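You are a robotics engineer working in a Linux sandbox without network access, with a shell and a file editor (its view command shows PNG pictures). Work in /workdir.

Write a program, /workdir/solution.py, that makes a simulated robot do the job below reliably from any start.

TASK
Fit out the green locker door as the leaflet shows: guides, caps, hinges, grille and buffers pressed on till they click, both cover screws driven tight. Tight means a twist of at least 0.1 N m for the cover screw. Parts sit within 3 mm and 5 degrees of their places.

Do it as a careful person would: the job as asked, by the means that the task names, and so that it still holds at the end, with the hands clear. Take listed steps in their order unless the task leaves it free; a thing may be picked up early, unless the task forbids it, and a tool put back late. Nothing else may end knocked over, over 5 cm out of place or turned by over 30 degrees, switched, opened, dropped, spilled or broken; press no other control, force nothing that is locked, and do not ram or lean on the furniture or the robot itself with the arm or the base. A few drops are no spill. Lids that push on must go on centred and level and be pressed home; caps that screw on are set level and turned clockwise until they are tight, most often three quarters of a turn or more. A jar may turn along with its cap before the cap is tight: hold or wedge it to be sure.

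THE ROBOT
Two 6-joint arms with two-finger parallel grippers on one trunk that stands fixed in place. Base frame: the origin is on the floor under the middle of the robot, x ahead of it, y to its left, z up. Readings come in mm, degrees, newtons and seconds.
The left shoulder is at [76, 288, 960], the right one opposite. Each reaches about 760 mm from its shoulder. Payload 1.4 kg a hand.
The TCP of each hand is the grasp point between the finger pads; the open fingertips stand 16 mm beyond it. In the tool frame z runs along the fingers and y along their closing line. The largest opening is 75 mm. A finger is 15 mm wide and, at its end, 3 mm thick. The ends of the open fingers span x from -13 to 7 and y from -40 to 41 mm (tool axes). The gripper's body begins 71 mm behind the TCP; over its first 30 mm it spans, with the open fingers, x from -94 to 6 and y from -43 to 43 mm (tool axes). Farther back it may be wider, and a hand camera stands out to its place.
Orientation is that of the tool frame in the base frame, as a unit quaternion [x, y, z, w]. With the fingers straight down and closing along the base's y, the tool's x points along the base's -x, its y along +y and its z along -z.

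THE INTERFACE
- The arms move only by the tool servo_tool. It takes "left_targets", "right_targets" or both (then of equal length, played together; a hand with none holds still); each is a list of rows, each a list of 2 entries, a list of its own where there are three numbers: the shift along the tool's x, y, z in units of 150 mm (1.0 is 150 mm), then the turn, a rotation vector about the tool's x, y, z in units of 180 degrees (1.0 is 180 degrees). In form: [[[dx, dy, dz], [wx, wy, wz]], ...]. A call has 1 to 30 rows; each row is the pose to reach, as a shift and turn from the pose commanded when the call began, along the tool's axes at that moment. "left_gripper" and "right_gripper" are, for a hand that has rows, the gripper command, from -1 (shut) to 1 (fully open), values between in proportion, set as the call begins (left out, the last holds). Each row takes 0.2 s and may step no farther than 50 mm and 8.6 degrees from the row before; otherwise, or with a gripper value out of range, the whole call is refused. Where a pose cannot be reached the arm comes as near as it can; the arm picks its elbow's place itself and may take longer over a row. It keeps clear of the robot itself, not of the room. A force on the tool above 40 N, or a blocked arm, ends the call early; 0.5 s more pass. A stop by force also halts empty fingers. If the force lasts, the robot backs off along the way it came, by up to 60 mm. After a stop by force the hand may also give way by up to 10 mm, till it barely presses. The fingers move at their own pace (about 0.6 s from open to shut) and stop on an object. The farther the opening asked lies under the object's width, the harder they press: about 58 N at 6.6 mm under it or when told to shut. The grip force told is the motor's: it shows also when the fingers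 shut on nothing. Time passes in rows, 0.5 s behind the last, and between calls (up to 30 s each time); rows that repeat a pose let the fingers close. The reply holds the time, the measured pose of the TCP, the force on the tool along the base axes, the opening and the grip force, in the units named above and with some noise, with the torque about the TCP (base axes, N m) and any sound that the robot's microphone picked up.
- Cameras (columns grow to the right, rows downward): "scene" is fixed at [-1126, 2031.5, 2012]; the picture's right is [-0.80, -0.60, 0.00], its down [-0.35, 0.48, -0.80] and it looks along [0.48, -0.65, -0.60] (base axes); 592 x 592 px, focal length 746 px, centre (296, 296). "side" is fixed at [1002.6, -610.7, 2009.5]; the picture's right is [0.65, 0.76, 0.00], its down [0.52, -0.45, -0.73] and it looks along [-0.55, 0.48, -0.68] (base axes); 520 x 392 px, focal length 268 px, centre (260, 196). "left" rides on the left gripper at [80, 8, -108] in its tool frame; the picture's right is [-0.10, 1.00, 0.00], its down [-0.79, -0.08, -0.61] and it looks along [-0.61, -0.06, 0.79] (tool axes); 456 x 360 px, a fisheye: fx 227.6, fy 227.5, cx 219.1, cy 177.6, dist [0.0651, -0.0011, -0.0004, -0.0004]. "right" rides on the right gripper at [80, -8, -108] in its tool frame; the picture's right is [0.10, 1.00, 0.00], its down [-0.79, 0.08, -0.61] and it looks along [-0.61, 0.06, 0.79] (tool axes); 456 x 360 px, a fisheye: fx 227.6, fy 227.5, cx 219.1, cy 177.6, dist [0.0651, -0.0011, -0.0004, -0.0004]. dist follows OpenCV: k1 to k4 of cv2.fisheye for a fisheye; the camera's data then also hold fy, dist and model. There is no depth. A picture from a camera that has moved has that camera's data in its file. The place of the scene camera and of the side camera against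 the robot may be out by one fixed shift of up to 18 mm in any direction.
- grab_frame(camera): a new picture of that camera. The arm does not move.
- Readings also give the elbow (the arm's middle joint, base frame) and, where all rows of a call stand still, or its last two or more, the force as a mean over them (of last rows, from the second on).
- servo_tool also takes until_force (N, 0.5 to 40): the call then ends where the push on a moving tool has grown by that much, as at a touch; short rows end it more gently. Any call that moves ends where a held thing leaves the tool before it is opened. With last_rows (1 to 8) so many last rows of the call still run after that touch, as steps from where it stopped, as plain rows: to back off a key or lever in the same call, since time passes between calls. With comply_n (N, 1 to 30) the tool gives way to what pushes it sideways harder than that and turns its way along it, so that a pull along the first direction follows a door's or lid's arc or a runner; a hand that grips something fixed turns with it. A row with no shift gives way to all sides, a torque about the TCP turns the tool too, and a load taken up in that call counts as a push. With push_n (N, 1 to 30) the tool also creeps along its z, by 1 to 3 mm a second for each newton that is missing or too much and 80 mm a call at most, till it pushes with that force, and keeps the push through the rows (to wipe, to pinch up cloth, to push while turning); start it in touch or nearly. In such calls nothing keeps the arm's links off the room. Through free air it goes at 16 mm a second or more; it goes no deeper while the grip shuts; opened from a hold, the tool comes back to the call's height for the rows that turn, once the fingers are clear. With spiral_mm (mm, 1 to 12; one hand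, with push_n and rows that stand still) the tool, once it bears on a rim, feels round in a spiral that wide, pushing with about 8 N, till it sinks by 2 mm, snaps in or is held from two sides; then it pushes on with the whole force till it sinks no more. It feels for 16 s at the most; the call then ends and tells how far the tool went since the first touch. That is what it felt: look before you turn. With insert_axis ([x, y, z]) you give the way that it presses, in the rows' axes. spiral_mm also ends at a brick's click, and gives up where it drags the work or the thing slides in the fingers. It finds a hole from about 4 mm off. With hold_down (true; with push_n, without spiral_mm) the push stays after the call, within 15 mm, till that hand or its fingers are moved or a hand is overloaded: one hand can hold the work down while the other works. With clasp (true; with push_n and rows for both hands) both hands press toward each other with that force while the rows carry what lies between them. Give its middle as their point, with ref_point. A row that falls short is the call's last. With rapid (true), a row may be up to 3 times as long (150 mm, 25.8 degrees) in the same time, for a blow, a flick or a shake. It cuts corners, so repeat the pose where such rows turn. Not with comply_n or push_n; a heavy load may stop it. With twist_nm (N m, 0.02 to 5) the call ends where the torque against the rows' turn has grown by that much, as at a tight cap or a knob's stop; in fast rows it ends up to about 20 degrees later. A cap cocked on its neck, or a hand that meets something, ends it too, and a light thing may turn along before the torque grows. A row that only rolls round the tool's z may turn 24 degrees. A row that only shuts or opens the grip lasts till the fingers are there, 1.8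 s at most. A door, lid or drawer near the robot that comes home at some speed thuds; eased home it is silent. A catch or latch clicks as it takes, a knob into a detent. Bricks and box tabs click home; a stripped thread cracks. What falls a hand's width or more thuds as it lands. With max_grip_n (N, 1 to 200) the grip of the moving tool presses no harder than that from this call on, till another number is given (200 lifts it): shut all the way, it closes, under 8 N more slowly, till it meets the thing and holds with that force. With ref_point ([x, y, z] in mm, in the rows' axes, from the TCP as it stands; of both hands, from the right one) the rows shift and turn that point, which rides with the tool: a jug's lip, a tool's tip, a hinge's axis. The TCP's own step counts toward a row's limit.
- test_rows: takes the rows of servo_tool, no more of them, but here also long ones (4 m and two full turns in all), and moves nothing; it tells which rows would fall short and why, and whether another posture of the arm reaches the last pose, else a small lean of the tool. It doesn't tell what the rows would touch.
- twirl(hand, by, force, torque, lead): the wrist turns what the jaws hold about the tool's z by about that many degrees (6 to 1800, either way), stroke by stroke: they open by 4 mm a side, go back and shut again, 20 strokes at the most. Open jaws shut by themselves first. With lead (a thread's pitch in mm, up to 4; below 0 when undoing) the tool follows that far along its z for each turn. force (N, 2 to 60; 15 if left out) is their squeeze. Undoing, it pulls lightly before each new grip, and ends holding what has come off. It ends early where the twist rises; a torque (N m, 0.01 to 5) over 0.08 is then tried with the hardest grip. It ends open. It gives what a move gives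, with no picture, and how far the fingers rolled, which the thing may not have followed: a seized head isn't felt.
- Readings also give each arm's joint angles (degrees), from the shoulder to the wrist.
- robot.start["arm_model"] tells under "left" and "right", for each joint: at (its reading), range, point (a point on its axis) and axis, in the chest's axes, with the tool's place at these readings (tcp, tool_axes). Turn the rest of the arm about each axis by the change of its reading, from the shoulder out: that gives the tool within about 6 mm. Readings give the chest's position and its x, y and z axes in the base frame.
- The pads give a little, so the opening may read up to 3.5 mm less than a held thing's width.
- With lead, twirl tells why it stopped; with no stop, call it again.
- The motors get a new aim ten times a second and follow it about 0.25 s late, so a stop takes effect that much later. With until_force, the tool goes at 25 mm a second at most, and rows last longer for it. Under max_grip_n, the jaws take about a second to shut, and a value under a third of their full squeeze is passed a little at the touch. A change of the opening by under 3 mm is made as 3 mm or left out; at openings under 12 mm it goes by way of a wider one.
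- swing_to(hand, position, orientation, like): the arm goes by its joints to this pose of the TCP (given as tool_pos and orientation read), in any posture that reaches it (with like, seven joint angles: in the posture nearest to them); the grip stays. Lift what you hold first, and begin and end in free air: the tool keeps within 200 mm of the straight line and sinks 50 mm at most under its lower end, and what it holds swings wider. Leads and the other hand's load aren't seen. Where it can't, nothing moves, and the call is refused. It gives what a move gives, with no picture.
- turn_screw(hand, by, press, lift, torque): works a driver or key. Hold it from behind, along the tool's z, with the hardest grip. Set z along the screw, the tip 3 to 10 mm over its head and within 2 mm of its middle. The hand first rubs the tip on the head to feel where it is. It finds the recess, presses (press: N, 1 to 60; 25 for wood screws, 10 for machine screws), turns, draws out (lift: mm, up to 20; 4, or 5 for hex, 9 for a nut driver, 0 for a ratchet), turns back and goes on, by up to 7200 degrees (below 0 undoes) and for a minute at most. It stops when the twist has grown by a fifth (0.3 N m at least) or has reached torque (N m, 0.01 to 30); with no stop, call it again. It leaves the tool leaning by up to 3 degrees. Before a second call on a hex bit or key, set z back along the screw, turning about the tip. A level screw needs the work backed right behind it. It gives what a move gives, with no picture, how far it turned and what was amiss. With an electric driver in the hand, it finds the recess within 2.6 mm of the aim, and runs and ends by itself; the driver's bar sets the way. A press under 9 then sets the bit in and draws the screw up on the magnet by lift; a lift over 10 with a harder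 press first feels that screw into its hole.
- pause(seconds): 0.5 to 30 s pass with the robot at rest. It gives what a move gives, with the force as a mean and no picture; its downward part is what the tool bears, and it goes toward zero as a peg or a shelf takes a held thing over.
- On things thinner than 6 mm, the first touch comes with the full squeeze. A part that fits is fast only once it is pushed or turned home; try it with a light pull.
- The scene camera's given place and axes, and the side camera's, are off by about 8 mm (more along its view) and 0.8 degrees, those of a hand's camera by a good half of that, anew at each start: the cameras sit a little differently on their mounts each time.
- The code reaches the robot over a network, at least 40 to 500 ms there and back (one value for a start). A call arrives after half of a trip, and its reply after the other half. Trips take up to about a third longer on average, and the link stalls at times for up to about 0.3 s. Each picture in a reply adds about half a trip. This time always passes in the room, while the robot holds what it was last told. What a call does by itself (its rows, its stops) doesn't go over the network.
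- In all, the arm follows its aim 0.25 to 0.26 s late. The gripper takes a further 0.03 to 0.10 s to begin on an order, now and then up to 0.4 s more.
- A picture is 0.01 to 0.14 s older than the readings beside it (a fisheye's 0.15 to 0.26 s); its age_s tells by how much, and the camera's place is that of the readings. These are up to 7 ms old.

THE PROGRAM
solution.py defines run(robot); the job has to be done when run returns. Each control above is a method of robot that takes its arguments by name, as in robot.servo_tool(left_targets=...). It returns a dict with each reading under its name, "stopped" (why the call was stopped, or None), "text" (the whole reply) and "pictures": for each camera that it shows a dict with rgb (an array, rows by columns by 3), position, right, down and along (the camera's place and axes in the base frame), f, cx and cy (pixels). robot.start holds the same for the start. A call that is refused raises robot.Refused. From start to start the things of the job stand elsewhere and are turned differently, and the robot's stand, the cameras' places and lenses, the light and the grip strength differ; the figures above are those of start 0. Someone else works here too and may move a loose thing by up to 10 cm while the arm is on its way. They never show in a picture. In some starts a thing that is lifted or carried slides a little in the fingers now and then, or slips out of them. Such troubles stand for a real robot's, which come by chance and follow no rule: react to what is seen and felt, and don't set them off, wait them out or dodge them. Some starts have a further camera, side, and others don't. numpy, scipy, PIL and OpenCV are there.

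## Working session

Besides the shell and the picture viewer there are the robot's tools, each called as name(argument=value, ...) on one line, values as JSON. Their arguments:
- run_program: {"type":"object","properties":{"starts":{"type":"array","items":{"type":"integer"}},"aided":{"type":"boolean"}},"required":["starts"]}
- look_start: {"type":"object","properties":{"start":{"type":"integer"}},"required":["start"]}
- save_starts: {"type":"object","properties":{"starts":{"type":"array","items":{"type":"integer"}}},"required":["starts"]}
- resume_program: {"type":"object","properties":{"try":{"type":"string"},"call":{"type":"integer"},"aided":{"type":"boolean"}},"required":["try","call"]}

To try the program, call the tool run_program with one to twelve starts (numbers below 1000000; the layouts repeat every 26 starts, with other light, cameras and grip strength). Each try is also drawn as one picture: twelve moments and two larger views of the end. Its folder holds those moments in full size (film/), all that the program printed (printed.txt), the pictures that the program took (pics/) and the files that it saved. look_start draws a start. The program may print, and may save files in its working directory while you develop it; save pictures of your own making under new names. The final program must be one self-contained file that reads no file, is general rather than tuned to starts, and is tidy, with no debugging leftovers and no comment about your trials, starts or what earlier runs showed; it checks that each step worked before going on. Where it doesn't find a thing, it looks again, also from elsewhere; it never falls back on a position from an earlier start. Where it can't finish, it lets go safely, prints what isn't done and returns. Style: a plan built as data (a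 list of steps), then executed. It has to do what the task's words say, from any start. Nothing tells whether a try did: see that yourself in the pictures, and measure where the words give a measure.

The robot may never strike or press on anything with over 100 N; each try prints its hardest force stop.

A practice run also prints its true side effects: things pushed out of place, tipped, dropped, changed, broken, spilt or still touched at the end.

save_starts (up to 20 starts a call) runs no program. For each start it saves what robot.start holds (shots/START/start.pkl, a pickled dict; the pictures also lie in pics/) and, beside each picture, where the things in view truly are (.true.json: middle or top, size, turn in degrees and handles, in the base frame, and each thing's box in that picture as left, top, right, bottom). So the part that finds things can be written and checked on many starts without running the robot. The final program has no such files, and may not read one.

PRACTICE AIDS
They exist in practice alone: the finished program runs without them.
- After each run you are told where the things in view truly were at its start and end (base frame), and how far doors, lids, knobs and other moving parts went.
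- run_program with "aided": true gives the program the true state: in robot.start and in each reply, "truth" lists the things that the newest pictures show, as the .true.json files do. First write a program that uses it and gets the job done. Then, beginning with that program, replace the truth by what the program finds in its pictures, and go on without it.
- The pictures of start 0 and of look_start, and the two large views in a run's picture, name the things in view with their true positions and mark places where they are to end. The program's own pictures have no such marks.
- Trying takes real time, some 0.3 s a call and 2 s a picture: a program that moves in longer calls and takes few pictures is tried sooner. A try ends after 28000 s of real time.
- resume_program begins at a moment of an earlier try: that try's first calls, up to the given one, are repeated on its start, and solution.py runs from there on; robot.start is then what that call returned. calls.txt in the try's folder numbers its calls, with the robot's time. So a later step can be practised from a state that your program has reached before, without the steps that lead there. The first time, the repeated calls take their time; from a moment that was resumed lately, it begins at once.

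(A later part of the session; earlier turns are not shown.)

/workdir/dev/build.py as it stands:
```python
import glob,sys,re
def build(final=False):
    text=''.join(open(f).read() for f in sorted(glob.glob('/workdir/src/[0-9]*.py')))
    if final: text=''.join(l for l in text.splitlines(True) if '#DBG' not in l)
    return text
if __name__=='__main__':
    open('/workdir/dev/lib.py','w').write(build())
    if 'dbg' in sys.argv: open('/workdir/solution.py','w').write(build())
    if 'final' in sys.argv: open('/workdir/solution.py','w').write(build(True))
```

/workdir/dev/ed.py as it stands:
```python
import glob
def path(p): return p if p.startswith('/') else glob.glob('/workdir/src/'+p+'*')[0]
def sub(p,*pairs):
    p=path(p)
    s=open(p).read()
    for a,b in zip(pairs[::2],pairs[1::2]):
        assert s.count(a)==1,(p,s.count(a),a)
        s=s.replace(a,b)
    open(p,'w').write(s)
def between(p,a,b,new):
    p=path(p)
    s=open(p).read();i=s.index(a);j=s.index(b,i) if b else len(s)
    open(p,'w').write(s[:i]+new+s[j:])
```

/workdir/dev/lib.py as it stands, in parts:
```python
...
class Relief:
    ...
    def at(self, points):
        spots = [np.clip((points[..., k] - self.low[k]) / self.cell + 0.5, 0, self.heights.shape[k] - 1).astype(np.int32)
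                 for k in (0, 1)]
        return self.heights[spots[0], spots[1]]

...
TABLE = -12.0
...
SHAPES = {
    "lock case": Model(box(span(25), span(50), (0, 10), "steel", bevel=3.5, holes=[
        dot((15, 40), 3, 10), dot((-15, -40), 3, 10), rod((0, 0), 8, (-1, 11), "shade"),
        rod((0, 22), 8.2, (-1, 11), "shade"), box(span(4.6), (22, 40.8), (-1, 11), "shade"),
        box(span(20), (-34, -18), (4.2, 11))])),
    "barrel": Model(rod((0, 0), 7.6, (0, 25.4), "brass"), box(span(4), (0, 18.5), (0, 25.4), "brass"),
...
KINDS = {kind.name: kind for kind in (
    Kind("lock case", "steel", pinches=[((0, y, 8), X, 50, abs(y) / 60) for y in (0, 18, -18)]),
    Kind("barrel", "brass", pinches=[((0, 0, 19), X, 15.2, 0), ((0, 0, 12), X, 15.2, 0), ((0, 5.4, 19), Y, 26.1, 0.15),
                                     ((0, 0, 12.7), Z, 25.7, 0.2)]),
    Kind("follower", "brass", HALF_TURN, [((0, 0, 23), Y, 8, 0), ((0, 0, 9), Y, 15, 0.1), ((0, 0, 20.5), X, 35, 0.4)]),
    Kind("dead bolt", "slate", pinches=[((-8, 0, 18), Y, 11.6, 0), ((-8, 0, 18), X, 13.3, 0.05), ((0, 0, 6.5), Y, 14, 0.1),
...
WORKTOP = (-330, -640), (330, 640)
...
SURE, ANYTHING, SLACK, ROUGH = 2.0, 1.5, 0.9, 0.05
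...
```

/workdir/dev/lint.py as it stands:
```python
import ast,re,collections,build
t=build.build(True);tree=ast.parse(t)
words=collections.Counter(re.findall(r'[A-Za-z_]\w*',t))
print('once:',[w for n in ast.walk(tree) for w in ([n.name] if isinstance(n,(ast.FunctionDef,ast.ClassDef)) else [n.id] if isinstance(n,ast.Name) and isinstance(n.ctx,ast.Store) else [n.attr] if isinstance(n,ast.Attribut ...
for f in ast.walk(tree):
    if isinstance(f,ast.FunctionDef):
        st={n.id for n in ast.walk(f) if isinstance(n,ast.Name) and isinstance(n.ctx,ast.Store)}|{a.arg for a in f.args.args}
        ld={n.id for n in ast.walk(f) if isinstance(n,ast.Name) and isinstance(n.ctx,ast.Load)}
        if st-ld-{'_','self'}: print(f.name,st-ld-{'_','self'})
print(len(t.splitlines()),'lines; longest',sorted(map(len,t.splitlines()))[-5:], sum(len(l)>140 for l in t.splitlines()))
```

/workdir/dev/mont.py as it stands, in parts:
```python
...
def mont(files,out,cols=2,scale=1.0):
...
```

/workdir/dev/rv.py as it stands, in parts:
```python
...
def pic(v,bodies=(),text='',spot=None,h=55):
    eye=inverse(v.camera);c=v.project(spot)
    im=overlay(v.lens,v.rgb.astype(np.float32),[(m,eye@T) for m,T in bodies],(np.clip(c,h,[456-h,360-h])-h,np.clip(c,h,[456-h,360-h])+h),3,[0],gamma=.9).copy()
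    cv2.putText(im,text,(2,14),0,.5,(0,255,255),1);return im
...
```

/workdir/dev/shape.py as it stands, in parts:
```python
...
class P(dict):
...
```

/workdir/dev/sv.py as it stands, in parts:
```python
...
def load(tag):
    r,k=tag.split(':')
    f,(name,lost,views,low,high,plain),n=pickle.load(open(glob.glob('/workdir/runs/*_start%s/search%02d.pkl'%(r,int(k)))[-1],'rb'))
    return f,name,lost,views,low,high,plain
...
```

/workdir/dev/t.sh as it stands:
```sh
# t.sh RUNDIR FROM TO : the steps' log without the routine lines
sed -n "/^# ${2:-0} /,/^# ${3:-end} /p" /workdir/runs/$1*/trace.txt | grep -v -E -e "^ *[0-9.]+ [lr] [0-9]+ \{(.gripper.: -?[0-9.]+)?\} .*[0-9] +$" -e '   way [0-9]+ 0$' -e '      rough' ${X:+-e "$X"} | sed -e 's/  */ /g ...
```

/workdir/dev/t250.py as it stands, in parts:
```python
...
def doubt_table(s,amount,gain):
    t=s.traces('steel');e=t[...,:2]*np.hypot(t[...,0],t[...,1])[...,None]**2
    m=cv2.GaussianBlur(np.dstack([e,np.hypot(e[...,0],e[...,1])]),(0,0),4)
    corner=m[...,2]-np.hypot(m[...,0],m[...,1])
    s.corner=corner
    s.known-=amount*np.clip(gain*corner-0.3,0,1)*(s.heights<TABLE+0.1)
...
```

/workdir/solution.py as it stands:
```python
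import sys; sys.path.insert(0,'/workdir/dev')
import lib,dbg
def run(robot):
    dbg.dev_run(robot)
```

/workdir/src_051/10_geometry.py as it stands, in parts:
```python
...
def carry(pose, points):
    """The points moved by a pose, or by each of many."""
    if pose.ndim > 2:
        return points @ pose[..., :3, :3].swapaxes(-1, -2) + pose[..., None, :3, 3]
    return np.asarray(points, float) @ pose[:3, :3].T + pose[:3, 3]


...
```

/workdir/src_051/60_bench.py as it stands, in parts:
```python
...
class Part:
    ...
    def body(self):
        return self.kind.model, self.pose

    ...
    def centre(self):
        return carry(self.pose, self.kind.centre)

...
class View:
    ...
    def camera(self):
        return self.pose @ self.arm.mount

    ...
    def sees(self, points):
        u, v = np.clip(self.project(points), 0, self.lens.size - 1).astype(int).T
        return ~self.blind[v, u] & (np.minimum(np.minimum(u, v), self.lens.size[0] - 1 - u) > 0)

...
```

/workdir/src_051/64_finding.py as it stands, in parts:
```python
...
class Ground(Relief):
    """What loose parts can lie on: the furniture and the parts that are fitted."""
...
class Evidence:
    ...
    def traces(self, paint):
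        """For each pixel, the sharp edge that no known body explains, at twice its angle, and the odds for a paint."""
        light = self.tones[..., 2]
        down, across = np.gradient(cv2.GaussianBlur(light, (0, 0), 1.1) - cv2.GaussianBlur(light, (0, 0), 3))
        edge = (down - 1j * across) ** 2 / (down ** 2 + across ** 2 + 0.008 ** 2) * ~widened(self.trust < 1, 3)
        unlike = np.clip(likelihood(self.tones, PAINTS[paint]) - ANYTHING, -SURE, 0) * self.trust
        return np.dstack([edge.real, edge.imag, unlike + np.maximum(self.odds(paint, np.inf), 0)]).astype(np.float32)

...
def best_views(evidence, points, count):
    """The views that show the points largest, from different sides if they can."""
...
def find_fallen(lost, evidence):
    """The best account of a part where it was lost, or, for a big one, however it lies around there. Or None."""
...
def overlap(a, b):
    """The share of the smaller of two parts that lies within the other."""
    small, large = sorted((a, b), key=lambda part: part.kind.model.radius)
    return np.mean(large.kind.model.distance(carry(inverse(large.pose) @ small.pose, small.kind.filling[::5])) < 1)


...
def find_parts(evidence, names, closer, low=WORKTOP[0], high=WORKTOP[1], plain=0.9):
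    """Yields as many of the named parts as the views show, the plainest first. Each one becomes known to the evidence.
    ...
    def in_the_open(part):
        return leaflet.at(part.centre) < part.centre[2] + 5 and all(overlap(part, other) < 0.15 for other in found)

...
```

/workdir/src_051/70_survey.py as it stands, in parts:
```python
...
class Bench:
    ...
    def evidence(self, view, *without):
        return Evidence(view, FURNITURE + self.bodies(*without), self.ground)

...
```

View /workdir/v/a.png

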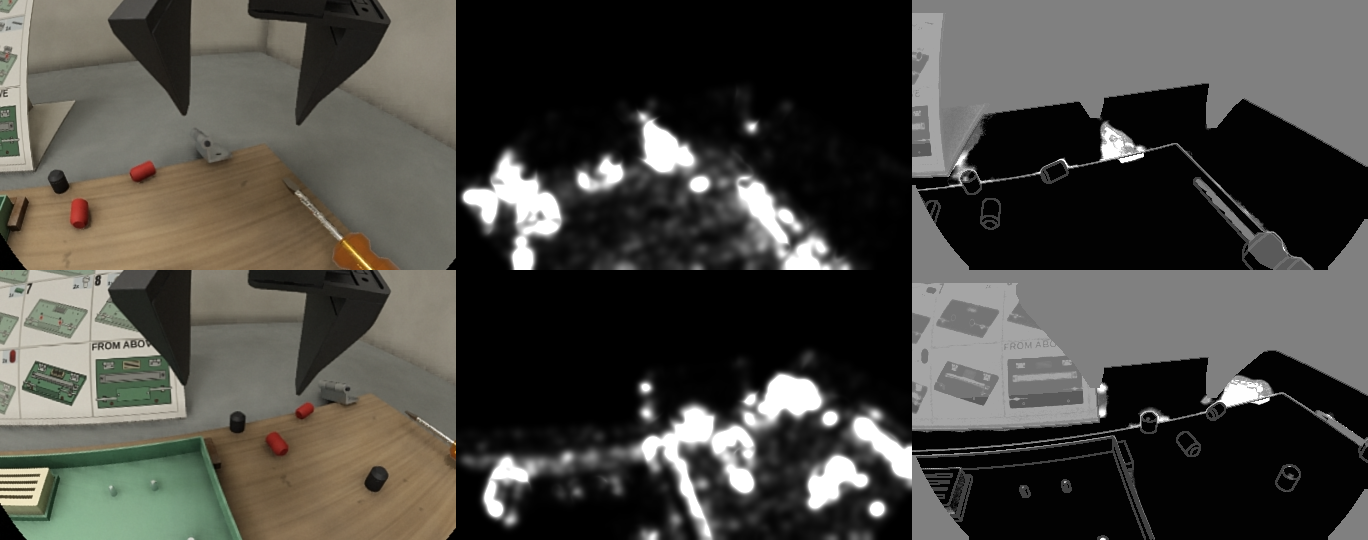

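```bash
cd /workdir/dev; cat > e65.py <<'EOF'
from ed import sub
sub('64','''    def colours(self, body, paint):''','''    def doubt_table(self):
        """Do not take the table for bare around unexplained corners: steel may be just as grey."""
        edges = self.traces("steel")[..., :2]
        strength = np.linalg.norm(edges, axis=-1, keepdims=True)
        near = cv2.GaussianBlur(np.dstack([edges, strength]) * strength ** 2, (0, 0), 4)
        corners = near[..., 2] - np.linalg.norm(near[..., :2], axis=-1)
        self.known -= 2 * SURE * np.clip(12 * corners - 0.3, 0, 1) * (self.heights < TABLE + 0.1)

    def colours(self, body, paint):''')
sub('64','''    if not kind.big:
        return stayed
''','''    if kind.model.radius < 30:
        return stayed
''','''or, for a big one, however it lies around there''','''or, unless it is small, however it lies around there''')
sub('64','''        return leaflet.at(part.centre) < part.centre[2] + 5 and all(overlap(part, other) < 0.15 for other in found)
''','''        points = carry(part.pose, part.kind.filling)
        return np.mean(leaflet.at(points) > points[:, 2]) < 0.15 and all(overlap(part, other) < 0.15 for other in found)
''')
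sub('64','''        for entry in tried:
            entry[2] = better if entry[2] is part else entry[2]
        return better if better and better.plainness > plain else None
''','''        if better and more and better.plainness < plain < 0.85:
            better = find_fallen(better, evidence)
        for entry in tried:
            entry[2] = better if entry[2] is part else entry[2]
        return better if better and better.plainness > plain and in_the_open(better) else None
''','''(10, 0.5), (25, 0.5)):''','''(10, 0.5), (25, plain / 2)):''')
EOF
PYTHONPATH=. python e65.py; python build.py; cat > t251.py <<'EOF'
from rv import *
import time
lib.log=lambda *a:print(*a) if 'rough' not in a[0] else 0
print({k:round(v.model.radius) for k,v in KINDS.items()})
f,V=pickle.load(open('/tmp/v248.pkl','rb'));f.ground=Ground(p.body for p in f.parts if p.fitted)
def E(v): e=f.evidence(v);e.doubt_table();return e
ev=[E(v) for v in V[:18]];rest=V[18:]
def closer(s):
    c=sorted((v for v in rest if v.sees(s[None])[0]),key=lambda v:np.linalg.norm(v.camera[:3,3]-s))[:2]
    print('closer',s.round(),[int(np.linalg.norm(v.camera[:3,3]-s)) for v in c])
    for v in c: rest.remove(v)
    return [E(v) for v in c]
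t=time.time();P=list(find_parts(ev,['hinge'],closer,plain=.7));print([(p.centre,p.info) for p in P],time.time()-t)
true=np.array([152,-367,9.])
if P: mont([pic(e.view,[P[0].body],P[0].info,true) for e in best_views(ev,true[None],4)],'/workdir/v/a.png',4,1)
EOF
python t251.py
```

```text
{'lock case': 56, 'barrel': 20, 'follower': 26, 'dead bolt': 23, 'rod guide': 20, 'latch rod': 93, 'lock cover': 83, 'cover screw': 12, 'grille': 44, 'hinge': 35, 'stiffener': 155, 'push cap': 15, 'buffer': 15, 'screwdriver': 86, 'leaflet': 266}
    hinge [ 155. -366.    7.] True 57/0.73/0.37 t19 61/0.71/0.38 t10 57/0.62/0.29 t170 53/0.67/0.36 t16 48/0.61/0.35 t166
    hinge [ 146. -361.    8.] True 54/0.72/0.33 t124 60/0.59/0.33 t166 58/0.65/0.36 t11 50/0.72/0.37 t14 40/0.47/0.29 t167
    hinge [ 150. -364.    7.] False 58/0.72/0.42 t167 58/0.72/0.42 t167 57/0.86/0.38 t5 49/0.46/0.32 t167 41/0.66/0.37 t7
    hinge [ 155. -367.    7.] True 58/0.71/0.35 t20 58/0.71/0.35 t20 57/0.68/0.27 t162 52/0.76/0.37 t18 43/0.52/0.30 t160
    hinge [ 155. -367.    7.] True 59/0.71/0.36 t19 59/0.71/0.36 t19 57/0.68/0.27 t162 52/0.76/0.38 t18 46/0.55/0.33 t159
    hinge [192.  12.   0.] True 57/0.22/0.89 t26 57/0.23/0.89 t25 54/0.28/0.60 t150 22/0.26/0.25 t149 3/0.11/0.23 t28
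    hinge [229. 224. -14.] False 17/0.12/0.51 t48 17/0.12/0.51 t48 9/0.25/0.40 t133 2/-0.34/0.23 t47 0/0.01/0.02 t133
    hinge [189. -92.  -1.] True 63/-0.12/0.96 t0 63/-0.12/0.96 t0 28/-0.68/0.87 t179 23/-0.35/0.87 t179 2/-0.33/0.14 t1
    hinge [186. -49.  -1.] True 37/-0.03/0.40 t143 37/0.12/0.31 t168 31/0.22/0.37 t18 4/-0.04/0.08 t166 -6/-0.15/0.09 t13
closer [ 150. -364.    7.] [254, 312]
    hinge [ 148. -359.    9.] False 66/0.68/0.38 t70 66/0.68/0.38 t70 41/0.35/0.29 t108 30/0.25/0.19 t70 27/0.18/0.26 t100
    hinge [ 151. -358.    7.] False 70/0.70/0.38 t76 70/0.70/0.38 t76 48/0.40/0.31 t104 34/0.29/0.20 t76 28/0.17/0.27 t98
closer [ 155. -366.    7.] [343, 378]
    hinge [ 151. -359.    8.] True 77/0.95/0.64 t21 77/0.95/0.64 t21 49/0.49/0.38 t159 37/0.39/0.31 t159 32/0.32/0.40 t22
    hinge [ 150. -361.    8.] True 108/0.97/0.76 t21 111/0.97/0.80 t20 57/0.52/0.35 t160 39/0.25/0.31 t158 39/0.34/0.39 t20
found hinge [ 150. -361.    8.] 108/0.97/0.76 True
[(array([ 150.3, -360.8,    8.5]), '108/0.97/0.76')] 116.81614923477173
```

```bash
cd /workdir/dev; cat > e66.py <<'EOF'
from ed import sub
sub('64','''    def doubt_table(self):
        """Do not take the table for bare around unexplained corners: steel may be just as grey."""
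''','''    def wary(self):
        """The same, but the table is not taken for bare around unexplained corners: steel may be just as grey."""
''','''* (self.heights < TABLE + 0.1)
''','''* (self.heights < TABLE + 0.1)
        return self
''','''if body[0] is SHAPES["leaflet"]], *WORKTOP, TABLE - 1)''','''if body[0] is SHAPES["leaflet"]], *WORKTOP, -np.inf)''')
sub('70','''            return [self.evidence(view) for view in views[known:]]''','''            return [self.evidence(view).wary() for view in views[known:]]''',
'''                evidence = [self.evidence(view) for view in views]
                keep''','''                evidence = [self.evidence(view).wary() for view in views]
                keep''','''[self.evidence(view, *loose) for view in views]''','''[self.evidence(view, *loose).wary() for view in views]''')
EOF
PYTHONPATH=. python e66.py; python build.py; grep -h MISHAP ../runs/051_*/trace.txt | cut -c1-100 | sort | uniq -c | sort -rn; export X='look|eased|height|way|size|reachable|push_n|^    [a-z ]* \['; W=130 sh t.sh 051_start246 18 19; W=130 sh t.sh 051_start248 8 9;
```

```text
      8   MISHAP the buffer does not lie as it did
      6   MISHAP the latch rod does not lie as it did
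      4   MISHAP the rod guide does not lie as it did
      3   MISHAP the hinge sits badly in the fingers
      2   MISHAP the latch rod sits badly in the fingers
      2   MISHAP the dead bolt does not lie as it did
      1   MISHAP the stiffener does not lie as it did
      1   MISHAP the stiffener did not find its seat
      1   MISHAP the hinge does not lie as it did
      1   MISHAP the hand touched something above the grille
      1   MISHAP the hand touched something above the dead bolt
      1   MISHAP the grille does not lie as it did
      1   MISHAP the follower does not lie as it did
      1   MISHAP the follower did not come up with the hand
      1   MISHAP the cover screw does not lie as it did
      1   MISHAP stopped in row 9 (right hand): the held thing left the tool; the commanded pose is now the 

# 18 fit stiffener call 1179 real 1649 cpu 248 [360572, 285108]
 fetch 0.4 [-162.1 0.8 6.1] r p0 pad2 pitch24 sl0
 recheck True 525/1.76/1.59 [-0.3 1.3 -0. 0. 0. -0. ] 200/0.79/0.13 p96
 deliver 0 [22. -0. 2.8]
 inhand False 552/2.02/1.36 [-0. 0.3 0.1 -0.1 -0.7 0.4] 513/1.83/1.23 [-1. -2.8 3.9 -1.5 2. 0.3] p97
 inhand False 561/2.03/1.41 [-0.1 0.5 0. -0.2 0.4 0. ] 516/1.83/1.20 [-0.9 -0.8 5. -0.9 2.7 -0. ] p98
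 inhand False 557/2.05/1.38 [0.1 -0.2 0.1 -0.1 -0.2 -0. ] 526/1.87/1.25 [-0.8 -4.4 4.6 -1.5 2.4 -0.1] p99
 inhand False 515/2.04/0.78 [-0.6 -0.7 0.2 -4.7 2.1 0.1] 545/2.02/1.10 [-0.4 -0.5 1.3 -5.2 1.4 0.1] p100
 inhand False 560/2.06/1.35 [0.3 1.5 0.5 3.3 -1.3 -0.1] 532/1.88/1.20 [-0.6 -2.3 4.6 1.9 1.1 -0.2] p101
 inhand True 499/2.01/0.72 [0.5 -1. -0.1 -5. -0.8 -0.3] 560/2.02/1.16 [0.2 -2. 1.9 -6.2 -0.5 -0.3] p102
 inhand False 521/1.95/0.91 [-0.5 1.9 1.2 2. 1.6 -0.1] 556/1.91/1.31 [-0.6 -2. 2.5 2. 1.9 -0. ] p103
 MISHAP the stiffener did not find its seat
 deliver None None
 any place 0.7
 inhand False 620/1.76/1.60 [0.6 -1.2 -0.6 -0.8 -1.2 0.2] 619/1.76/1.62 [0.6 -1.5 -0.7 -0.8 -1.3 0.2] p104
 fetch 0.5 [-160.2 -48.3 6.1] l p0 pad2 pitch29 sl0
 recheck False 490/1.73/1.36 [0.2 -5.4 0.2 -0. 0. -0.2] 178/0.72/0.07 p105
 MISHAP the stiffener does not lie as it did
 fallen (array([-160., -55., 6.]), 1986/1.73/1.80, (1.8))
 fetch 0.6 [-159.8 -54.6 6.1] r p0 pad2 pitch-15 sl0
 recheck True 599/1.72/1.65 [-0.1 0.6 -0.1 -0. -0. -0.1] p106
 deliver 0 [22. 0. 2.8]
 inhand False 412/1.89/0.72 [-0.5 -0.8 -0.3 -1.8 0.4 -0.1] 423/1.92/0.83 [-0.1 1.8 -3.3 -1.5 -0.2 -0.1] p107
 inspect True False 846/2.05/1.24 [0.1 0.5 -0.9 -0.1 0. 0.2] 802/2.00/1.13 [-0. -0. -0.2 -0.7 0.8 0.1] p108
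# 19 fit push cap call 1346 real 1886 cpu 271 [360572, 258268]
# 8 fit latch rod call 521 real 920 cpu 293 [557676, 332884]
 fetch 2.9 [3.9 394. 14.5] l p1 pad4 pitch50 sl0
 recheck False 132/1.24/1.82 [-4.4 0.6 -0.6 -0. -0. -0. ] 101/1.26/1.34 p38
 MISHAP the latch rod does not lie as it did
 fallen (array([4., 394., 14.]), 782/1.26/1.87, (1.87))
 fetch 3.9 [3.6 394.1 14.3] l p1 pad4 pitch50 sl0
 recheck False 150/1.35/1.95 [-4.1 0.3 -0.5 0. -0. -0.1] p39
 MISHAP the latch rod does not lie as it did
 fallen (array([3., 394., 14.]), 702/1.10/1.74, (1.74))
 fetch 4.4 [2.8 393.9 14.4] l p1 pad3 pitch0 sl0
 recheck True 211/1.65/2.07 [-0.3 0.4 -0. -0. 0. 0.3] p40
 deliver None [-184.9 168.2 -0. ]
 inhand True 153/1.66/1.88 [0.5 0.7 0.9 -0.7 0.1 -0.1] 184/1.70/2.62 [-0.1 -0.2 2. -1.1 -0.6 -0.1] p41
 MISHAP the latch rod sits badly in the fingers
 deliver None None
 any place 2.1
 inhand True 165/1.72/2.14 [0.1 0.4 0.4 -0.4 -0.2 -0. ] 182/1.73/2.59 [-0.2 -0.1 1.1 -0.9 -0.9 -0. ] p42
 fetch 2.9 [-127.8 303.9 1.8] r p0 pad4 pitch19 sl0
 recheck True 146/1.72/2.04 [0.4 0.1 0.1 -0. 0. 0.1] p43
 deliver 0 [-40. -0. 16.8]
1201.4 r 24 {} [-120.2 214.5 81. ] F [-2.1 -1.6 -1.5] g0.0 the held thing left the tool; the commanded pose is now the measured on
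 MISHAP the held thing left the tool; the commanded pose is now the measured one
 fallen (array([-104., 270., 8.]), 809/1.39/1.88, (1.88))
 fetch 0.9 [-104.4 270. 7.9] r p3 pad2 pitch33 sl-1
 recheck True 183/1.78/1.86 [-0.7 -0.9 0.2 -0. 0. -0.1] p44
 deliver 0 [-40. -0. 16.8]
 inhand False 161/1.39/1.57 [-0.6 -1. 1. 0.3 0.3 0.3] 169/1.38/1.61 [-0.7 -0.1 1.8 0.4 1.2 0.3] p45
 host [0.2 -0.5 -0. 0. -0. 2.7] p46
 host [0.2 -0.5 -0. 0. -0. 2.7] p47
 inspect True False 251/1.48/1.35 [0.3 -0.6 0.1 -0.1 -0. 0. ] 251/1.46/1.33 [0.2 -1.9 1.6 -0.8 0.7 0. ] p48
# 9 square follower call 623 real 1016 cpu 320 [557676, 333184]
```

```bash
cd /workdir/dev; export X='look|eased|height|way|size|reachable|push_n|^    [a-z ]* \[|inhand'; W=130 sh t.sh 051_start248 10 11; W=130 sh t.sh 051_start250 10 11; W=130 sh t.sh 051_start252 3 4; for r in 238 245 246 248 250 252 253; do echo; echo -n "$r: "; sed -n '/^# 13 /,/^# 15 /p' ../runs/051_start$r/trace.txt | grep -E "stroke [0-9.]+ 2|heads|MISHAP" | sed 's/  */ /g' | cut -c1-60 | awk '/stroke/{printf " S%s",$2;next}/heads/{split($2,a,"/");split($5,b,"/");printf " h(%s,%s)",a[1],b[1];next}{printf " M"}'; done
```

```text
# 10 fit lock cover call 627 real 1020 cpu 321 [557676, 333184]
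 inspect True False 13/0.12/0.34 [0.6 -0.2 0. 0.1 0.4 -0. ] 13/0.12/0.35 [0.7 -0.4 -0. -0.3 0.1 -0.2] p51
 inspect True False 7/-0.81/0.80 [-0.1 0.6 0. -0.1 0.6 0.3] 7/-0.80/0.79 [-0.4 0.7 -0.2 0.2 0.9 0.4] p52
 host [0.3 -0.9 0. 0. -0. 0.9] p53
 inspect False False 147/1.19/0.83 [0.3 2.4 0.3 0.4 -0. -0.3] 168/1.19/0.99 [0.1 2.2 5.6 2.3 0.1 -0.2] p54
 inspect True False 292/1.30/1.15 [0.3 1.3 0.5 0. 0. -0.2] 294/1.30/1.17 [0.2 2. 0.8 -0.4 1.7 -0.3] p55
 host [0.3 -0.9 0. 0. -0. 0.9] p56
 inspect True False 261/1.64/1.27 [0.2 0.1 0.4 0.3 -0. 0.1] 279/1.62/1.44 [0.1 0.5 5.5 2.4 -0.3 0.2] p57
 host [0.2 -0.7 0. 0. -0. 0.7] p58 p59
 fetch 0.1 [-144.1 -403.9 25.6] r p0 pad1 pitch5 sl0
 recheck True 536/1.59/1.61 [0. -1.3 0.1 0. -0. -0. ] 474/1.54/0.87 p60
 deliver 0 [-55. -0. 3.4] p61 p62
 inspect True False 127/1.33/1.56 [0.4 -0.5 -0.1 -0.4 0.2 0.3] 127/1.33/1.54 [0.3 -0.5 -0.2 -0.5 1.1 0.3] p63
# 11 fit cover screw call 690 real 1078 cpu 335 [557676, 333184]
# 10 fit lock cover call 569 real 964 cpu 278 [385832, 346760]
 host [-0.1 0.3 0. -0. -0. 1.1] p51
 inspect True False 256/1.30/1.18 [0.4 -0.9 0. -0.4 -0.1 0.4] 259/1.30/1.16 [0.2 -0.5 1.3 -1.1 -1. 0.3] p52
 host [-0.1 -0.1 0. 0. -0. 1.4] p53
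 inspect True False 285/1.31/1.09 [0.3 0.7 0.7 0.2 0. 0.1] 287/1.31/1.11 [0.3 0.3 1.1 0.6 0.4 0. ] p54
 inspect True False 26/0.52/0.61 [-0. 0.3 0.1 -0.1 0.4 -0.1] 26/0.47/0.62 [-0.1 1.1 1.1 4.2 0.6 -0. ] p55
 inspect True False 10/-0.59/0.75 [-0.6 0.7 -0. -1.2 -0.9 -0.3] 17/-0.56/1.08 [-1.3 1. -0.8 -0.2 0.2 -0.3] p56
 host [-0.1 0.1 0. -0. -0. 0.8] p57 p58
 fetch 0.0 [-95.1 -334.3 25.5] r p0 pad0 pitch9 sl0
 recheck True 623/1.49/1.87 [0.1 -0.1 0. 0. 0. -0.2] 501/1.40/0.68 p59
 deliver 0 [-55. 0. 3.4] p60 p61 p62
 inspect True False 181/1.36/2.09 [0.7 0. -0. -0.1 0.2 -0.1] 181/1.36/2.08 [0.7 0. -0. -0.2 0.5 -0.1] p63
# 11 fit cover screw call 638 real 1035 cpu 293 [385832, 346760]
# 3 fit barrel call 137 real 398 cpu 100 [373436, 275040]
 fetch 0.8 [-213.1 60. 2.2] r p0 pad2 pitch4 sl0
 recheck True 38/0.54/1.15 [0. 0.8 0.1 -0. -0. -0.3] 3/-0.54/0.54 10/-0.11/0.54 20/0.09/0.78 p8
 deliver 0 [-55. 22. 2.8] p9
 inspect False False 0/0.23/-0.00 [-0. -0.4 0.1 0.3 -0.4 -0.3] 4/0.41/0.16 [-0.5 -0.1 3.5 2.7 -1.4 -2.2] p10
 inspect False False 8/0.24/0.23 [-0.7 -1.4 0. 1.4 0.4 1. ] 84/0.73/1.05 [-1.8 -1.1 2.5 5.9 -5.9 0.3] p11
 inspect False False 47/0.49/0.47 [-0.6 -1.1 -0.6 2.5 -1.5 0.4] 130/0.76/1.13 [-1.9 -1. 2.4 5.5 -5.8 0.3] p12
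 fetch 0.6 [-56.9 25. 18.8] r p0 pad2 pitch15 sl-5
 recheck True 25/0.62/0.92 [0.6 -0.3 0.4 -0.7 -2.1 0.5] -1/-0.28/0.22 0/-0.14/0.07 10/0.13/0.64 p13
 deliver 0 [-55. 22. 2.8] p14 p15 p16
 inspect True False 38/0.74/1.18 [-0.2 0.7 0.3 -1.1 -0.4 -0.1] 37/0.67/1.17 [-0. -0.9 2.6 -1.9 -0.7 0. ] p17
# 4 fit dead bolt call 224 real 507 cpu 108 [373436, 275108]
238:  h(0,4) S2220.0 h(9,1) h(1,8) S2310.0 h(9,3)
245:  h(0,10) S2242.5 h(11,0) h(4,13) S2302.5 h(13,3)
246:  h(2,11) S2310.0 h(6,1) h(2,9) S2310.0 h(10,2)
248:  h(4,8) S2220.0 h(7,0) h(4,11) S2257.5 h(8,4)
250:  h(2,8) S2265.0 h(3,0) h(5,5) S2242.5 h(14,6)
252:  h(0,13) S2235.0 h(8,1) h(3,10) S2280.0 h(9,3)
253:  h(0,5) S2220.0 h(8,-1) h(1,12) S2220.0 h(11,3)
```

```bash
cd /workdir/dev && python lint.py; python build.py && cp wrap.py ../solution.py && wc -l lib.py && cat ../solution.py
```

```text
once: []
2952 lines; longest [131, 131, 131, 132, 132] 0
2991 lib.py
import sys; sys.path.insert(0,'/workdir/dev')
import lib,dbg
def run(robot):
    dbg.dev_run(robot)
```

run_program(starts=[248,254,255,256,257,258,259])

```text
start 248: the program ran to its end; ended at 3016 s after 1550 calls; force stops 0; side effects: none; picture: runs/052_start248/film.png
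truly, at the start (base frame, mm): lock case middle [636.0, 211.0, 757.0], turned 57.0 degrees; latch follower middle [479.0, 307.0, 766.0], turned -102.0 degrees; profile barrel middle [336.0, 159.0, 765.0], turned -80.0 degrees; dead bolt middle [642.0, 104.0, 764.0], turned 171.0 degrees; flat latch rod middle [540.0, 225.0, 766.0], turned 0.0 degrees; flat latch rod middle [540.0, 275.0, 766.0], turned 0.0 degrees; green lock cover middle [391.0, -525.0, 768.0], turned -93.0 degrees; door stiffener middle [373.0, -120.0, 760.0], turned -90.0 degrees; rod guide middle [395.0, 232.0, 760.0], turned -156.0 degrees; push cap middle [668.0, -331.0, 761.0], turned 175.0 degrees; door buffer middle [627.0, -356.0, 759.0], turned 92.0 degrees; clip-on hinge middle [459.0, -398.0, 765.0], turned -174.0 degrees; cover screw middle [354.0, -391.0, 756.0], turned -71.0 degrees; rod guide middle [533.0, 328.0, 753.0], turned 62.0 degrees; push cap middle [553.0, -413.0, 761.0], turned -88.0 degrees; door buffer middle [665.0, -412.0, 759.0], turned 21.0 degrees
truly, at the end (base frame, mm): lock case middle [480.0, -120.0, 760.0], turned -90.0 degrees; flat latch rod middle [465.0, -34.0, 771.0], turned 90.0 degrees; flat latch rod middle [495.0, -206.0, 771.0], turned -90.0 degrees; green lock cover middle [480.0, -119.0, 772.0], turned 89.0 degrees; door stiffener middle [558.0, -119.0, 763.0], turned 90.0 degrees; rod guide middle [496.0, -255.0, 768.0], turned 90.0 degrees; push cap middle [558.0, -262.0, 767.0], turned -113.0 degrees; door buffer middle [444.0, -17.0, 766.0], turned -158.0 degrees; clip-on hinge middle [615.0, -12.0, 768.0], turned -90.0 degrees; cover screw middle [481.0, -188.0, 783.0], turned -159.0 degrees; rod guide middle [466.0, 15.0, 768.0],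 turned 90.0 degrees; push cap middle [558.0, 22.0, 767.0], turned -176.0 degrees; door buffer middle [444.0, -223.0, 766.0], turned -149.0 degrees; clip-on hinge middle [615.0, -228.0, 768.0], turned -90.0 degrees; vent grille middle [612.0, -120.0, 763.0], turned 90.0 degrees; amber screwdriver middle [517.0, -522.0, 772.0], turned 0.0 degrees
failed: []

start 254: the program ran to its end; ended at 3062 s after 1507 calls; force stops 0; side effects: none; picture: runs/052_start254/film.png
truly, at the start (base frame, mm): lock case middle [395.0, 275.0, 757.0], turned -90.0 degrees; latch follower middle [366.0, 372.0, 766.0], turned 57.0 degrees; profile barrel middle [318.0, 296.0, 747.0], turned 72.0 degrees; dead bolt middle [601.0, 296.0, 764.0], turned 84.0 degrees; flat latch rod middle [540.0, 375.0, 766.0], turned 0.0 degrees; flat latch rod middle [540.0, 425.0, 766.0], turned 0.0 degrees; green lock cover middle [440.0, -305.0, 768.0], turned 0.0 degrees; door stiffener middle [373.0, 30.0, 760.0], turned -90.0 degrees; rod guide middle [490.0, 329.0, 760.0], turned -60.0 degrees; clip-on hinge middle [377.0, -166.0, 765.0], turned 25.0 degrees; cover screw middle [389.0, -225.0, 756.0], turned -52.0 degrees; rod guide middle [529.0, 230.0, 760.0], turned -70.0 degrees; push cap middle [730.0, -270.0, 748.0], turned -80.0 degrees; door buffer middle [555.0, -223.0, 759.0], turned -46.0 degrees; clip-on hinge middle [515.0, -215.0, 765.0], turned -90.0 degrees; cover screw middle [326.0, -217.0, 744.0], turned 11.0 degrees
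truly, at the end (base frame, mm): lock case middle [480.0, 30.0, 760.0], turned -90.0 degrees; flat latch rod middle [466.0, 115.0, 771.0], turned 90.0 degrees; flat latch rod middle [496.0, -56.0, 771.0], turned -90.0 degrees; green lock cover middle [481.0, 29.0, 772.0], turned 89.0 degrees; door stiffener middle [558.0, 29.0, 763.0], turned -90.0 degrees; rod guide middle [466.0, 165.0, 768.0], turned 91.0 degrees; push cap middle [558.0, 172.0, 767.0], turned -79.0 degrees; door buffer middle [444.0, 133.0, 766.0], turned 25.0 degrees; clip-on hinge middle [615.0, 138.0, 768.0], turned -90.0 degrees; rod guide middle [496.0, -105.0, 768.0], turned -90.0 degrees; push cap middle [558.0, -112.0, 767.0], turned 74.0 degrees; door buffer middle [444.0, -73.0, 766.0], turned -163.0 degrees; clip-on hinge middle [615.0, -78.0, 768.0], turned -90.0 degrees; cover screw middle [481.0, -38.0, 783.0], turned 95.0 degrees; vent grille middle [612.0, 30.0, 763.0], turned 90.0 degrees; amber screwdriver middle [518.0, -372.0, 772.0], turned 0.0 degrees
failed: []

start 255: the program ran to its end; ended at 3123 s after 1424 calls; force stops 0; side effects: none; picture: runs/052_start255/film.png
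truly, at the start (base frame, mm): lock case middle [375.0, 41.0, 757.0], turned -91.0 degrees; latch follower middle [534.0, 120.0, 766.0], turned -76.0 degrees; profile barrel middle [533.0, 276.0, 753.0], turned -125.0 degrees; dead bolt middle [683.0, 77.0, 761.0], turned 111.0 degrees; flat latch rod middle [540.0, 175.0, 766.0], turned 0.0 degrees; flat latch rod middle [540.0, 225.0, 766.0], turned 0.0 degrees; green lock cover middle [440.0, -505.0, 768.0], turned 0.0 degrees; door stiffener middle [384.0, -198.0, 760.0], turned -92.0 degrees; rod guide middle [437.0, 53.0, 760.0], turned -89.0 degrees; push cap middle [580.0, -392.0, 761.0], turned -90.0 degrees; door buffer middle [598.0, -486.0, 759.0], turned 57.0 degrees; clip-on hinge middle [461.0, -420.0, 765.0], turned 73.0 degrees; cover screw middle [323.0, -371.0, 749.0], turned -55.0 degrees; rod guide middle [406.0, 153.0, 760.0], turned 69.0 degrees; push cap middle [635.0, -474.0, 761.0], turned 3.0 degrees; door buffer middle [668.0, -369.0, 759.0], turned -26.0 degrees
truly, at the end (base frame, mm): lock case middle [481.0, -170.0, 760.0], turned -90.0 degrees; profile barrel middle [481.0, -143.0, 768.0], turned -89.0 degrees; flat latch rod middle [496.0, -255.0, 771.0], turned -90.0 degrees; flat latch rod middle [466.0, -85.0, 771.0], turned 90.0 degrees; green lock cover middle [480.0, -170.0, 772.0], turned -90.0 degrees; door stiffener middle [558.0, -169.0, 763.0], turned -90.0 degrees; rod guide middle [496.0, -305.0, 768.0], turned 90.0 degrees; push cap middle [558.0, -28.0, 767.0], turned 51.0 degrees; door buffer middle [444.0, -67.0, 766.0], turned 24.0 degrees; rod guide middle [466.0, -35.0, 768.0], turned -90.0 degrees; clip-on hinge middle [615.0, -62.0, 768.0], turned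 -90.0 degrees; vent grille middle [612.0, -170.0, 763.0], turned 90.0 degrees; amber screwdriver middle [518.0, -572.0, 772.0], turned 0.0 degrees
failed: []

start 256: the program ran to its end; ended at 2705 s after 1309 calls; force stops 0; side effects: none; picture: runs/052_start256/film.png
truly, at the start (base frame, mm): lock case middle [477.0, 315.0, 755.0], turned -174.0 degrees; latch follower middle [361.0, 139.0, 766.0], turned 11.0 degrees; profile barrel middle [476.0, 173.0, 765.0], turned 2.0 degrees; dead bolt middle [655.0, 139.0, 764.0], turned -78.0 degrees; flat latch rod middle [540.0, 225.0, 766.0], turned 0.0 degrees; flat latch rod middle [540.0, 275.0, 766.0], turned 0.0 degrees; green lock cover middle [440.0, -455.0, 768.0], turned 0.0 degrees; door stiffener middle [373.0, -120.0, 760.0], turned -90.0 degrees; rod guide middle [349.0, 207.0, 760.0], turned -150.0 degrees; push cap middle [602.0, -373.0, 761.0], turned -155.0 degrees; door buffer middle [561.0, -341.0, 759.0], turned 137.0 degrees; clip-on hinge middle [453.0, -365.0, 765.0], turned -90.0 degrees; cover screw middle [400.0, -363.0, 756.0], turned -165.0 degrees; rod guide middle [505.0, 84.0, 760.0], turned 137.0 degrees; push cap middle [668.0, -420.0, 761.0], turned 39.0 degrees; door buffer middle [713.0, -335.0, 747.0], turned 138.0 degrees
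truly, at the end (base frame, mm): lock case middle [481.0, -120.0, 760.0], turned -90.0 degrees; flat latch rod middle [466.0, -36.0, 771.0], turned 90.0 degrees; flat latch rod middle [496.0, -205.0, 771.0], turned -90.0 degrees; green lock cover middle [480.0, -119.0, 772.0], turned 90.0 degrees; door stiffener middle [558.0, -120.0, 763.0], turned 90.0 degrees; rod guide middle [466.0, 15.0, 768.0], turned 91.0 degrees; push cap middle [558.0, 22.0, 767.0], turned -103.0 degrees; door buffer middle [444.0, -17.0, 766.0], turned 59.0 degrees; clip-on hinge middle [615.0, -228.0, 768.0], turned -91.0 degrees; rod guide middle [496.0, -255.0, 768.0], turned 89.0 degrees; door buffer middle [444.0, -223.0, 766.0], turned 144.0 degrees; clip-on hinge middle [615.0, -12.0, 768.0], turned -90.0 degrees; vent grille middle [612.0, -120.0, 763.0], turned 90.0 degrees; amber screwdriver middle [518.0, -522.0, 772.0], turned 0.0 degrees
failed: []

start 257: the program ran to its end; ended at 3074 s after 1645 calls; force stops 0; side effects: none; picture: runs/052_start257/film.png
truly, at the start (base frame, mm): lock case middle [410.0, 195.0, 757.0], turned -40.0 degrees; latch follower middle [525.0, 208.0, 766.0], turned -10.0 degrees; profile barrel middle [568.0, 202.0, 765.0], turned -22.0 degrees; dead bolt middle [606.0, 143.0, 764.0], turned 51.0 degrees; flat latch rod middle [590.0, 275.0, 766.0], turned 0.0 degrees; flat latch rod middle [590.0, 325.0, 766.0], turned 0.0 degrees; green lock cover middle [490.0, -405.0, 768.0], turned 0.0 degrees; door stiffener middle [423.0, -70.0, 760.0], turned -90.0 degrees; rod guide middle [462.0, 292.0, 760.0], turned -54.0 degrees; door buffer middle [751.0, -377.0, 747.0], turned 49.0 degrees; clip-on hinge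 middle [503.0, -315.0, 765.0], turned -90.0 degrees; rod guide middle [547.0, 128.0, 760.0], turned -156.0 degrees; push cap middle [743.0, -245.0, 748.0], turned -110.0 degrees; door buffer middle [621.0, -313.0, 759.0], turned 99.0 degrees; clip-on hinge middle [567.0, -346.0, 765.0], turned 0.0 degrees; cover screw middle [358.0, -366.0, 744.0], turned 111.0 degrees
truly, at the end (base frame, mm): lock case middle [530.0, -70.0, 760.0], turned -90.0 degrees; flat latch rod middle [546.0, -154.0, 771.0], turned -90.0 degrees; flat latch rod middle [515.0, 15.0, 771.0], turned 90.0 degrees; green lock cover middle [530.0, -70.0, 772.0], turned 90.0 degrees; door stiffener middle [607.0, -69.0, 763.0], turned 90.0 degrees; rod guide middle [516.0, 65.0, 768.0], turned -90.0 degrees; push cap middle [608.0, 72.0, 767.0], turned 85.0 degrees; door buffer middle [494.0, 33.0, 766.0], turned -171.0 degrees; clip-on hinge middle [665.0, 38.0, 768.0], turned -90.0 degrees; rod guide middle [546.0, -205.0, 768.0], turned 91.0 degrees; push cap middle [608.0, -212.0, 767.0], turned 54.0 degrees; clip-on hinge middle [665.0, -178.0, 768.0], turned -90.0 degrees; cover screw middle [531.0, -2.0, 783.0], turned 106.0 degrees; vent grille middle [662.0, -70.0, 763.0], turned 90.0 degrees; amber screwdriver middle [574.0, -472.0, 772.0], turned 1.0 degrees
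failed: []

start 258: the program ran to its end; ended at 2578 s after 1459 calls; force stops 0; side effects: none; picture: runs/052_start258/film.png
truly, at the start (base frame, mm): lock case middle [383.0, 253.0, 757.0], turned -3.0 degrees; latch follower middle [547.0, 422.0, 754.0], turned 84.0 degrees; profile barrel middle [660.0, 303.0, 765.0], turned 114.0 degrees; dead bolt middle [562.0, 255.0, 764.0], turned -141.0 degrees; flat latch rod middle [540.0, 325.0, 766.0], turned 0.0 degrees; flat latch rod middle [540.0, 375.0, 766.0], turned 0.0 degrees; green lock cover middle [382.0, -357.0, 768.0], turned -98.0 degrees; door stiffener middle [373.0, -20.0, 760.0], turned -90.0 degrees; rod guide middle [482.0, 410.0, 760.0], turned 126.0 degrees; push cap middle [558.0, -238.0, 761.0], turned 25.0 degrees; door buffer middle [664.0, -326.0, 759.0], turned 140.0 degrees; clip-on hinge middle [453.0, -265.0, 765.0], turned -90.0 degrees; cover screw middle [356.0, -199.0, 756.0], turned 54.0 degrees; rod guide middle [540.0, 189.0, 760.0], turned -126.0 degrees; push cap middle [636.0, -269.0, 761.0], turned -14.0 degrees; door buffer middle [688.0, -288.0, 751.0], turned -31.0 degrees
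truly, at the end (base frame, mm): lock case middle [481.0, -20.0, 760.0], turned -91.0 degrees; flat latch rod middle [466.0, 67.0, 771.0], turned 90.0 degrees; flat latch rod middle [496.0, -105.0, 771.0], turned -90.0 degrees; green lock cover middle [481.0, -20.0, 772.0], turned -91.0 degrees; door stiffener middle [558.0, -19.0, 763.0], turned -90.0 degrees; rod guide middle [466.0, 115.0, 768.0], turned 90.0 degrees; push cap middle [558.0, 122.0, 767.0], turned 8.0 degrees; door buffer middle [444.0, 83.0, 766.0], turned 168.0 degrees; clip-on hinge middle [615.0, 88.0, 768.0], turned -90.0 degrees; rod guide middle [496.0, -155.0, 768.0], turned -90.0 degrees; push cap middle [558.0, -162.0, 767.0], turned 56.0 degrees; door buffer middle [444.0, -123.0, 766.0], turned 123.0 degrees; clip-on hinge middle [615.0, -128.0, 768.0], turned -90.0 degrees; cover screw middle [481.0, -88.0, 783.0], turned -139.0 degrees; vent grille middle [612.0, -20.0, 763.0], turned -90.0 degrees; amber screwdriver middle [518.0, -422.0, 772.0], turned 0.0 degrees
failed: []

start 259: the program ran to its end; ended at 3355 s after 1580 calls; force stops 0; side effects: none; picture: runs/052_start259/film.png
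truly, at the start (base frame, mm): lock case middle [314.0, 268.0, 757.0], turned -178.0 degrees; latch follower middle [355.0, 374.0, 766.0], turned 3.0 degrees; profile barrel middle [490.0, 205.0, 765.0], turned -90.0 degrees; dead bolt middle [607.0, 291.0, 764.0], turned 8.0 degrees; flat latch rod middle [490.0, 325.0, 766.0], turned 0.0 degrees; flat latch rod middle [490.0, 375.0, 766.0], turned 0.0 degrees; green lock cover middle [390.0, -355.0, 768.0], turned 0.0 degrees; door stiffener middle [323.0, -20.0, 760.0], turned -90.0 degrees; rod guide middle [365.0, 190.0, 760.0], turned 33.0 degrees; push cap middle [509.0, -233.0, 761.0], turned -137.0 degrees; door buffer middle [525.0, -266.0, 759.0], turned 62.0 degrees; clip-on hinge middle [397.0, -299.0, 765.0], turned 178.0 degrees; rod guide middle [421.0, 428.0, 753.0], turned 114.0 degrees; push cap middle [582.0, -275.0, 761.0], turned 39.0 degrees; door buffer middle [620.0, 22.0, 759.0], turned 93.0 degrees; clip-on hinge middle [465.0, -265.0, 765.0], turned -90.0 degrees
truly, at the end (base frame, mm): lock case middle [431.0, -20.0, 760.0], turned -91.0 degrees; flat latch rod middle [416.0, 65.0, 771.0], turned 90.0 degrees; flat latch rod middle [447.0, -104.0, 771.0], turned -90.0 degrees; green lock cover middle [431.0, -20.0, 772.0], turned 89.0 degrees; door stiffener middle [508.0, -20.0, 763.0], turned -90.0 degrees; rod guide middle [416.0, 115.0, 768.0], turned -89.0 degrees; push cap middle [508.0, 122.0, 767.0], turned -155.0 degrees; door buffer middle [394.0, -123.0, 766.0], turned -122.0 degrees; clip-on hinge middle [565.0, 88.0, 768.0], turned -90.0 degrees; rod guide middle [446.0, -155.0, 768.0], turned 90.0 degrees; push cap middle [508.0, -162.0, 767.0], turned 54.0 degrees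; door buffer middle [394.0, 83.0, 766.0], turned 46.0 degrees; clip-on hinge middle [565.0, -128.0, 768.0], turned -90.0 degrees; cover screw middle [431.0, -88.0, 783.0], turned -151.0 degrees; vent grille middle [562.0, -20.0, 763.0], turned -90.0 degrees; amber screwdriver middle [468.0, -422.0, 772.0], turned 0.0 degrees
failed: []
```

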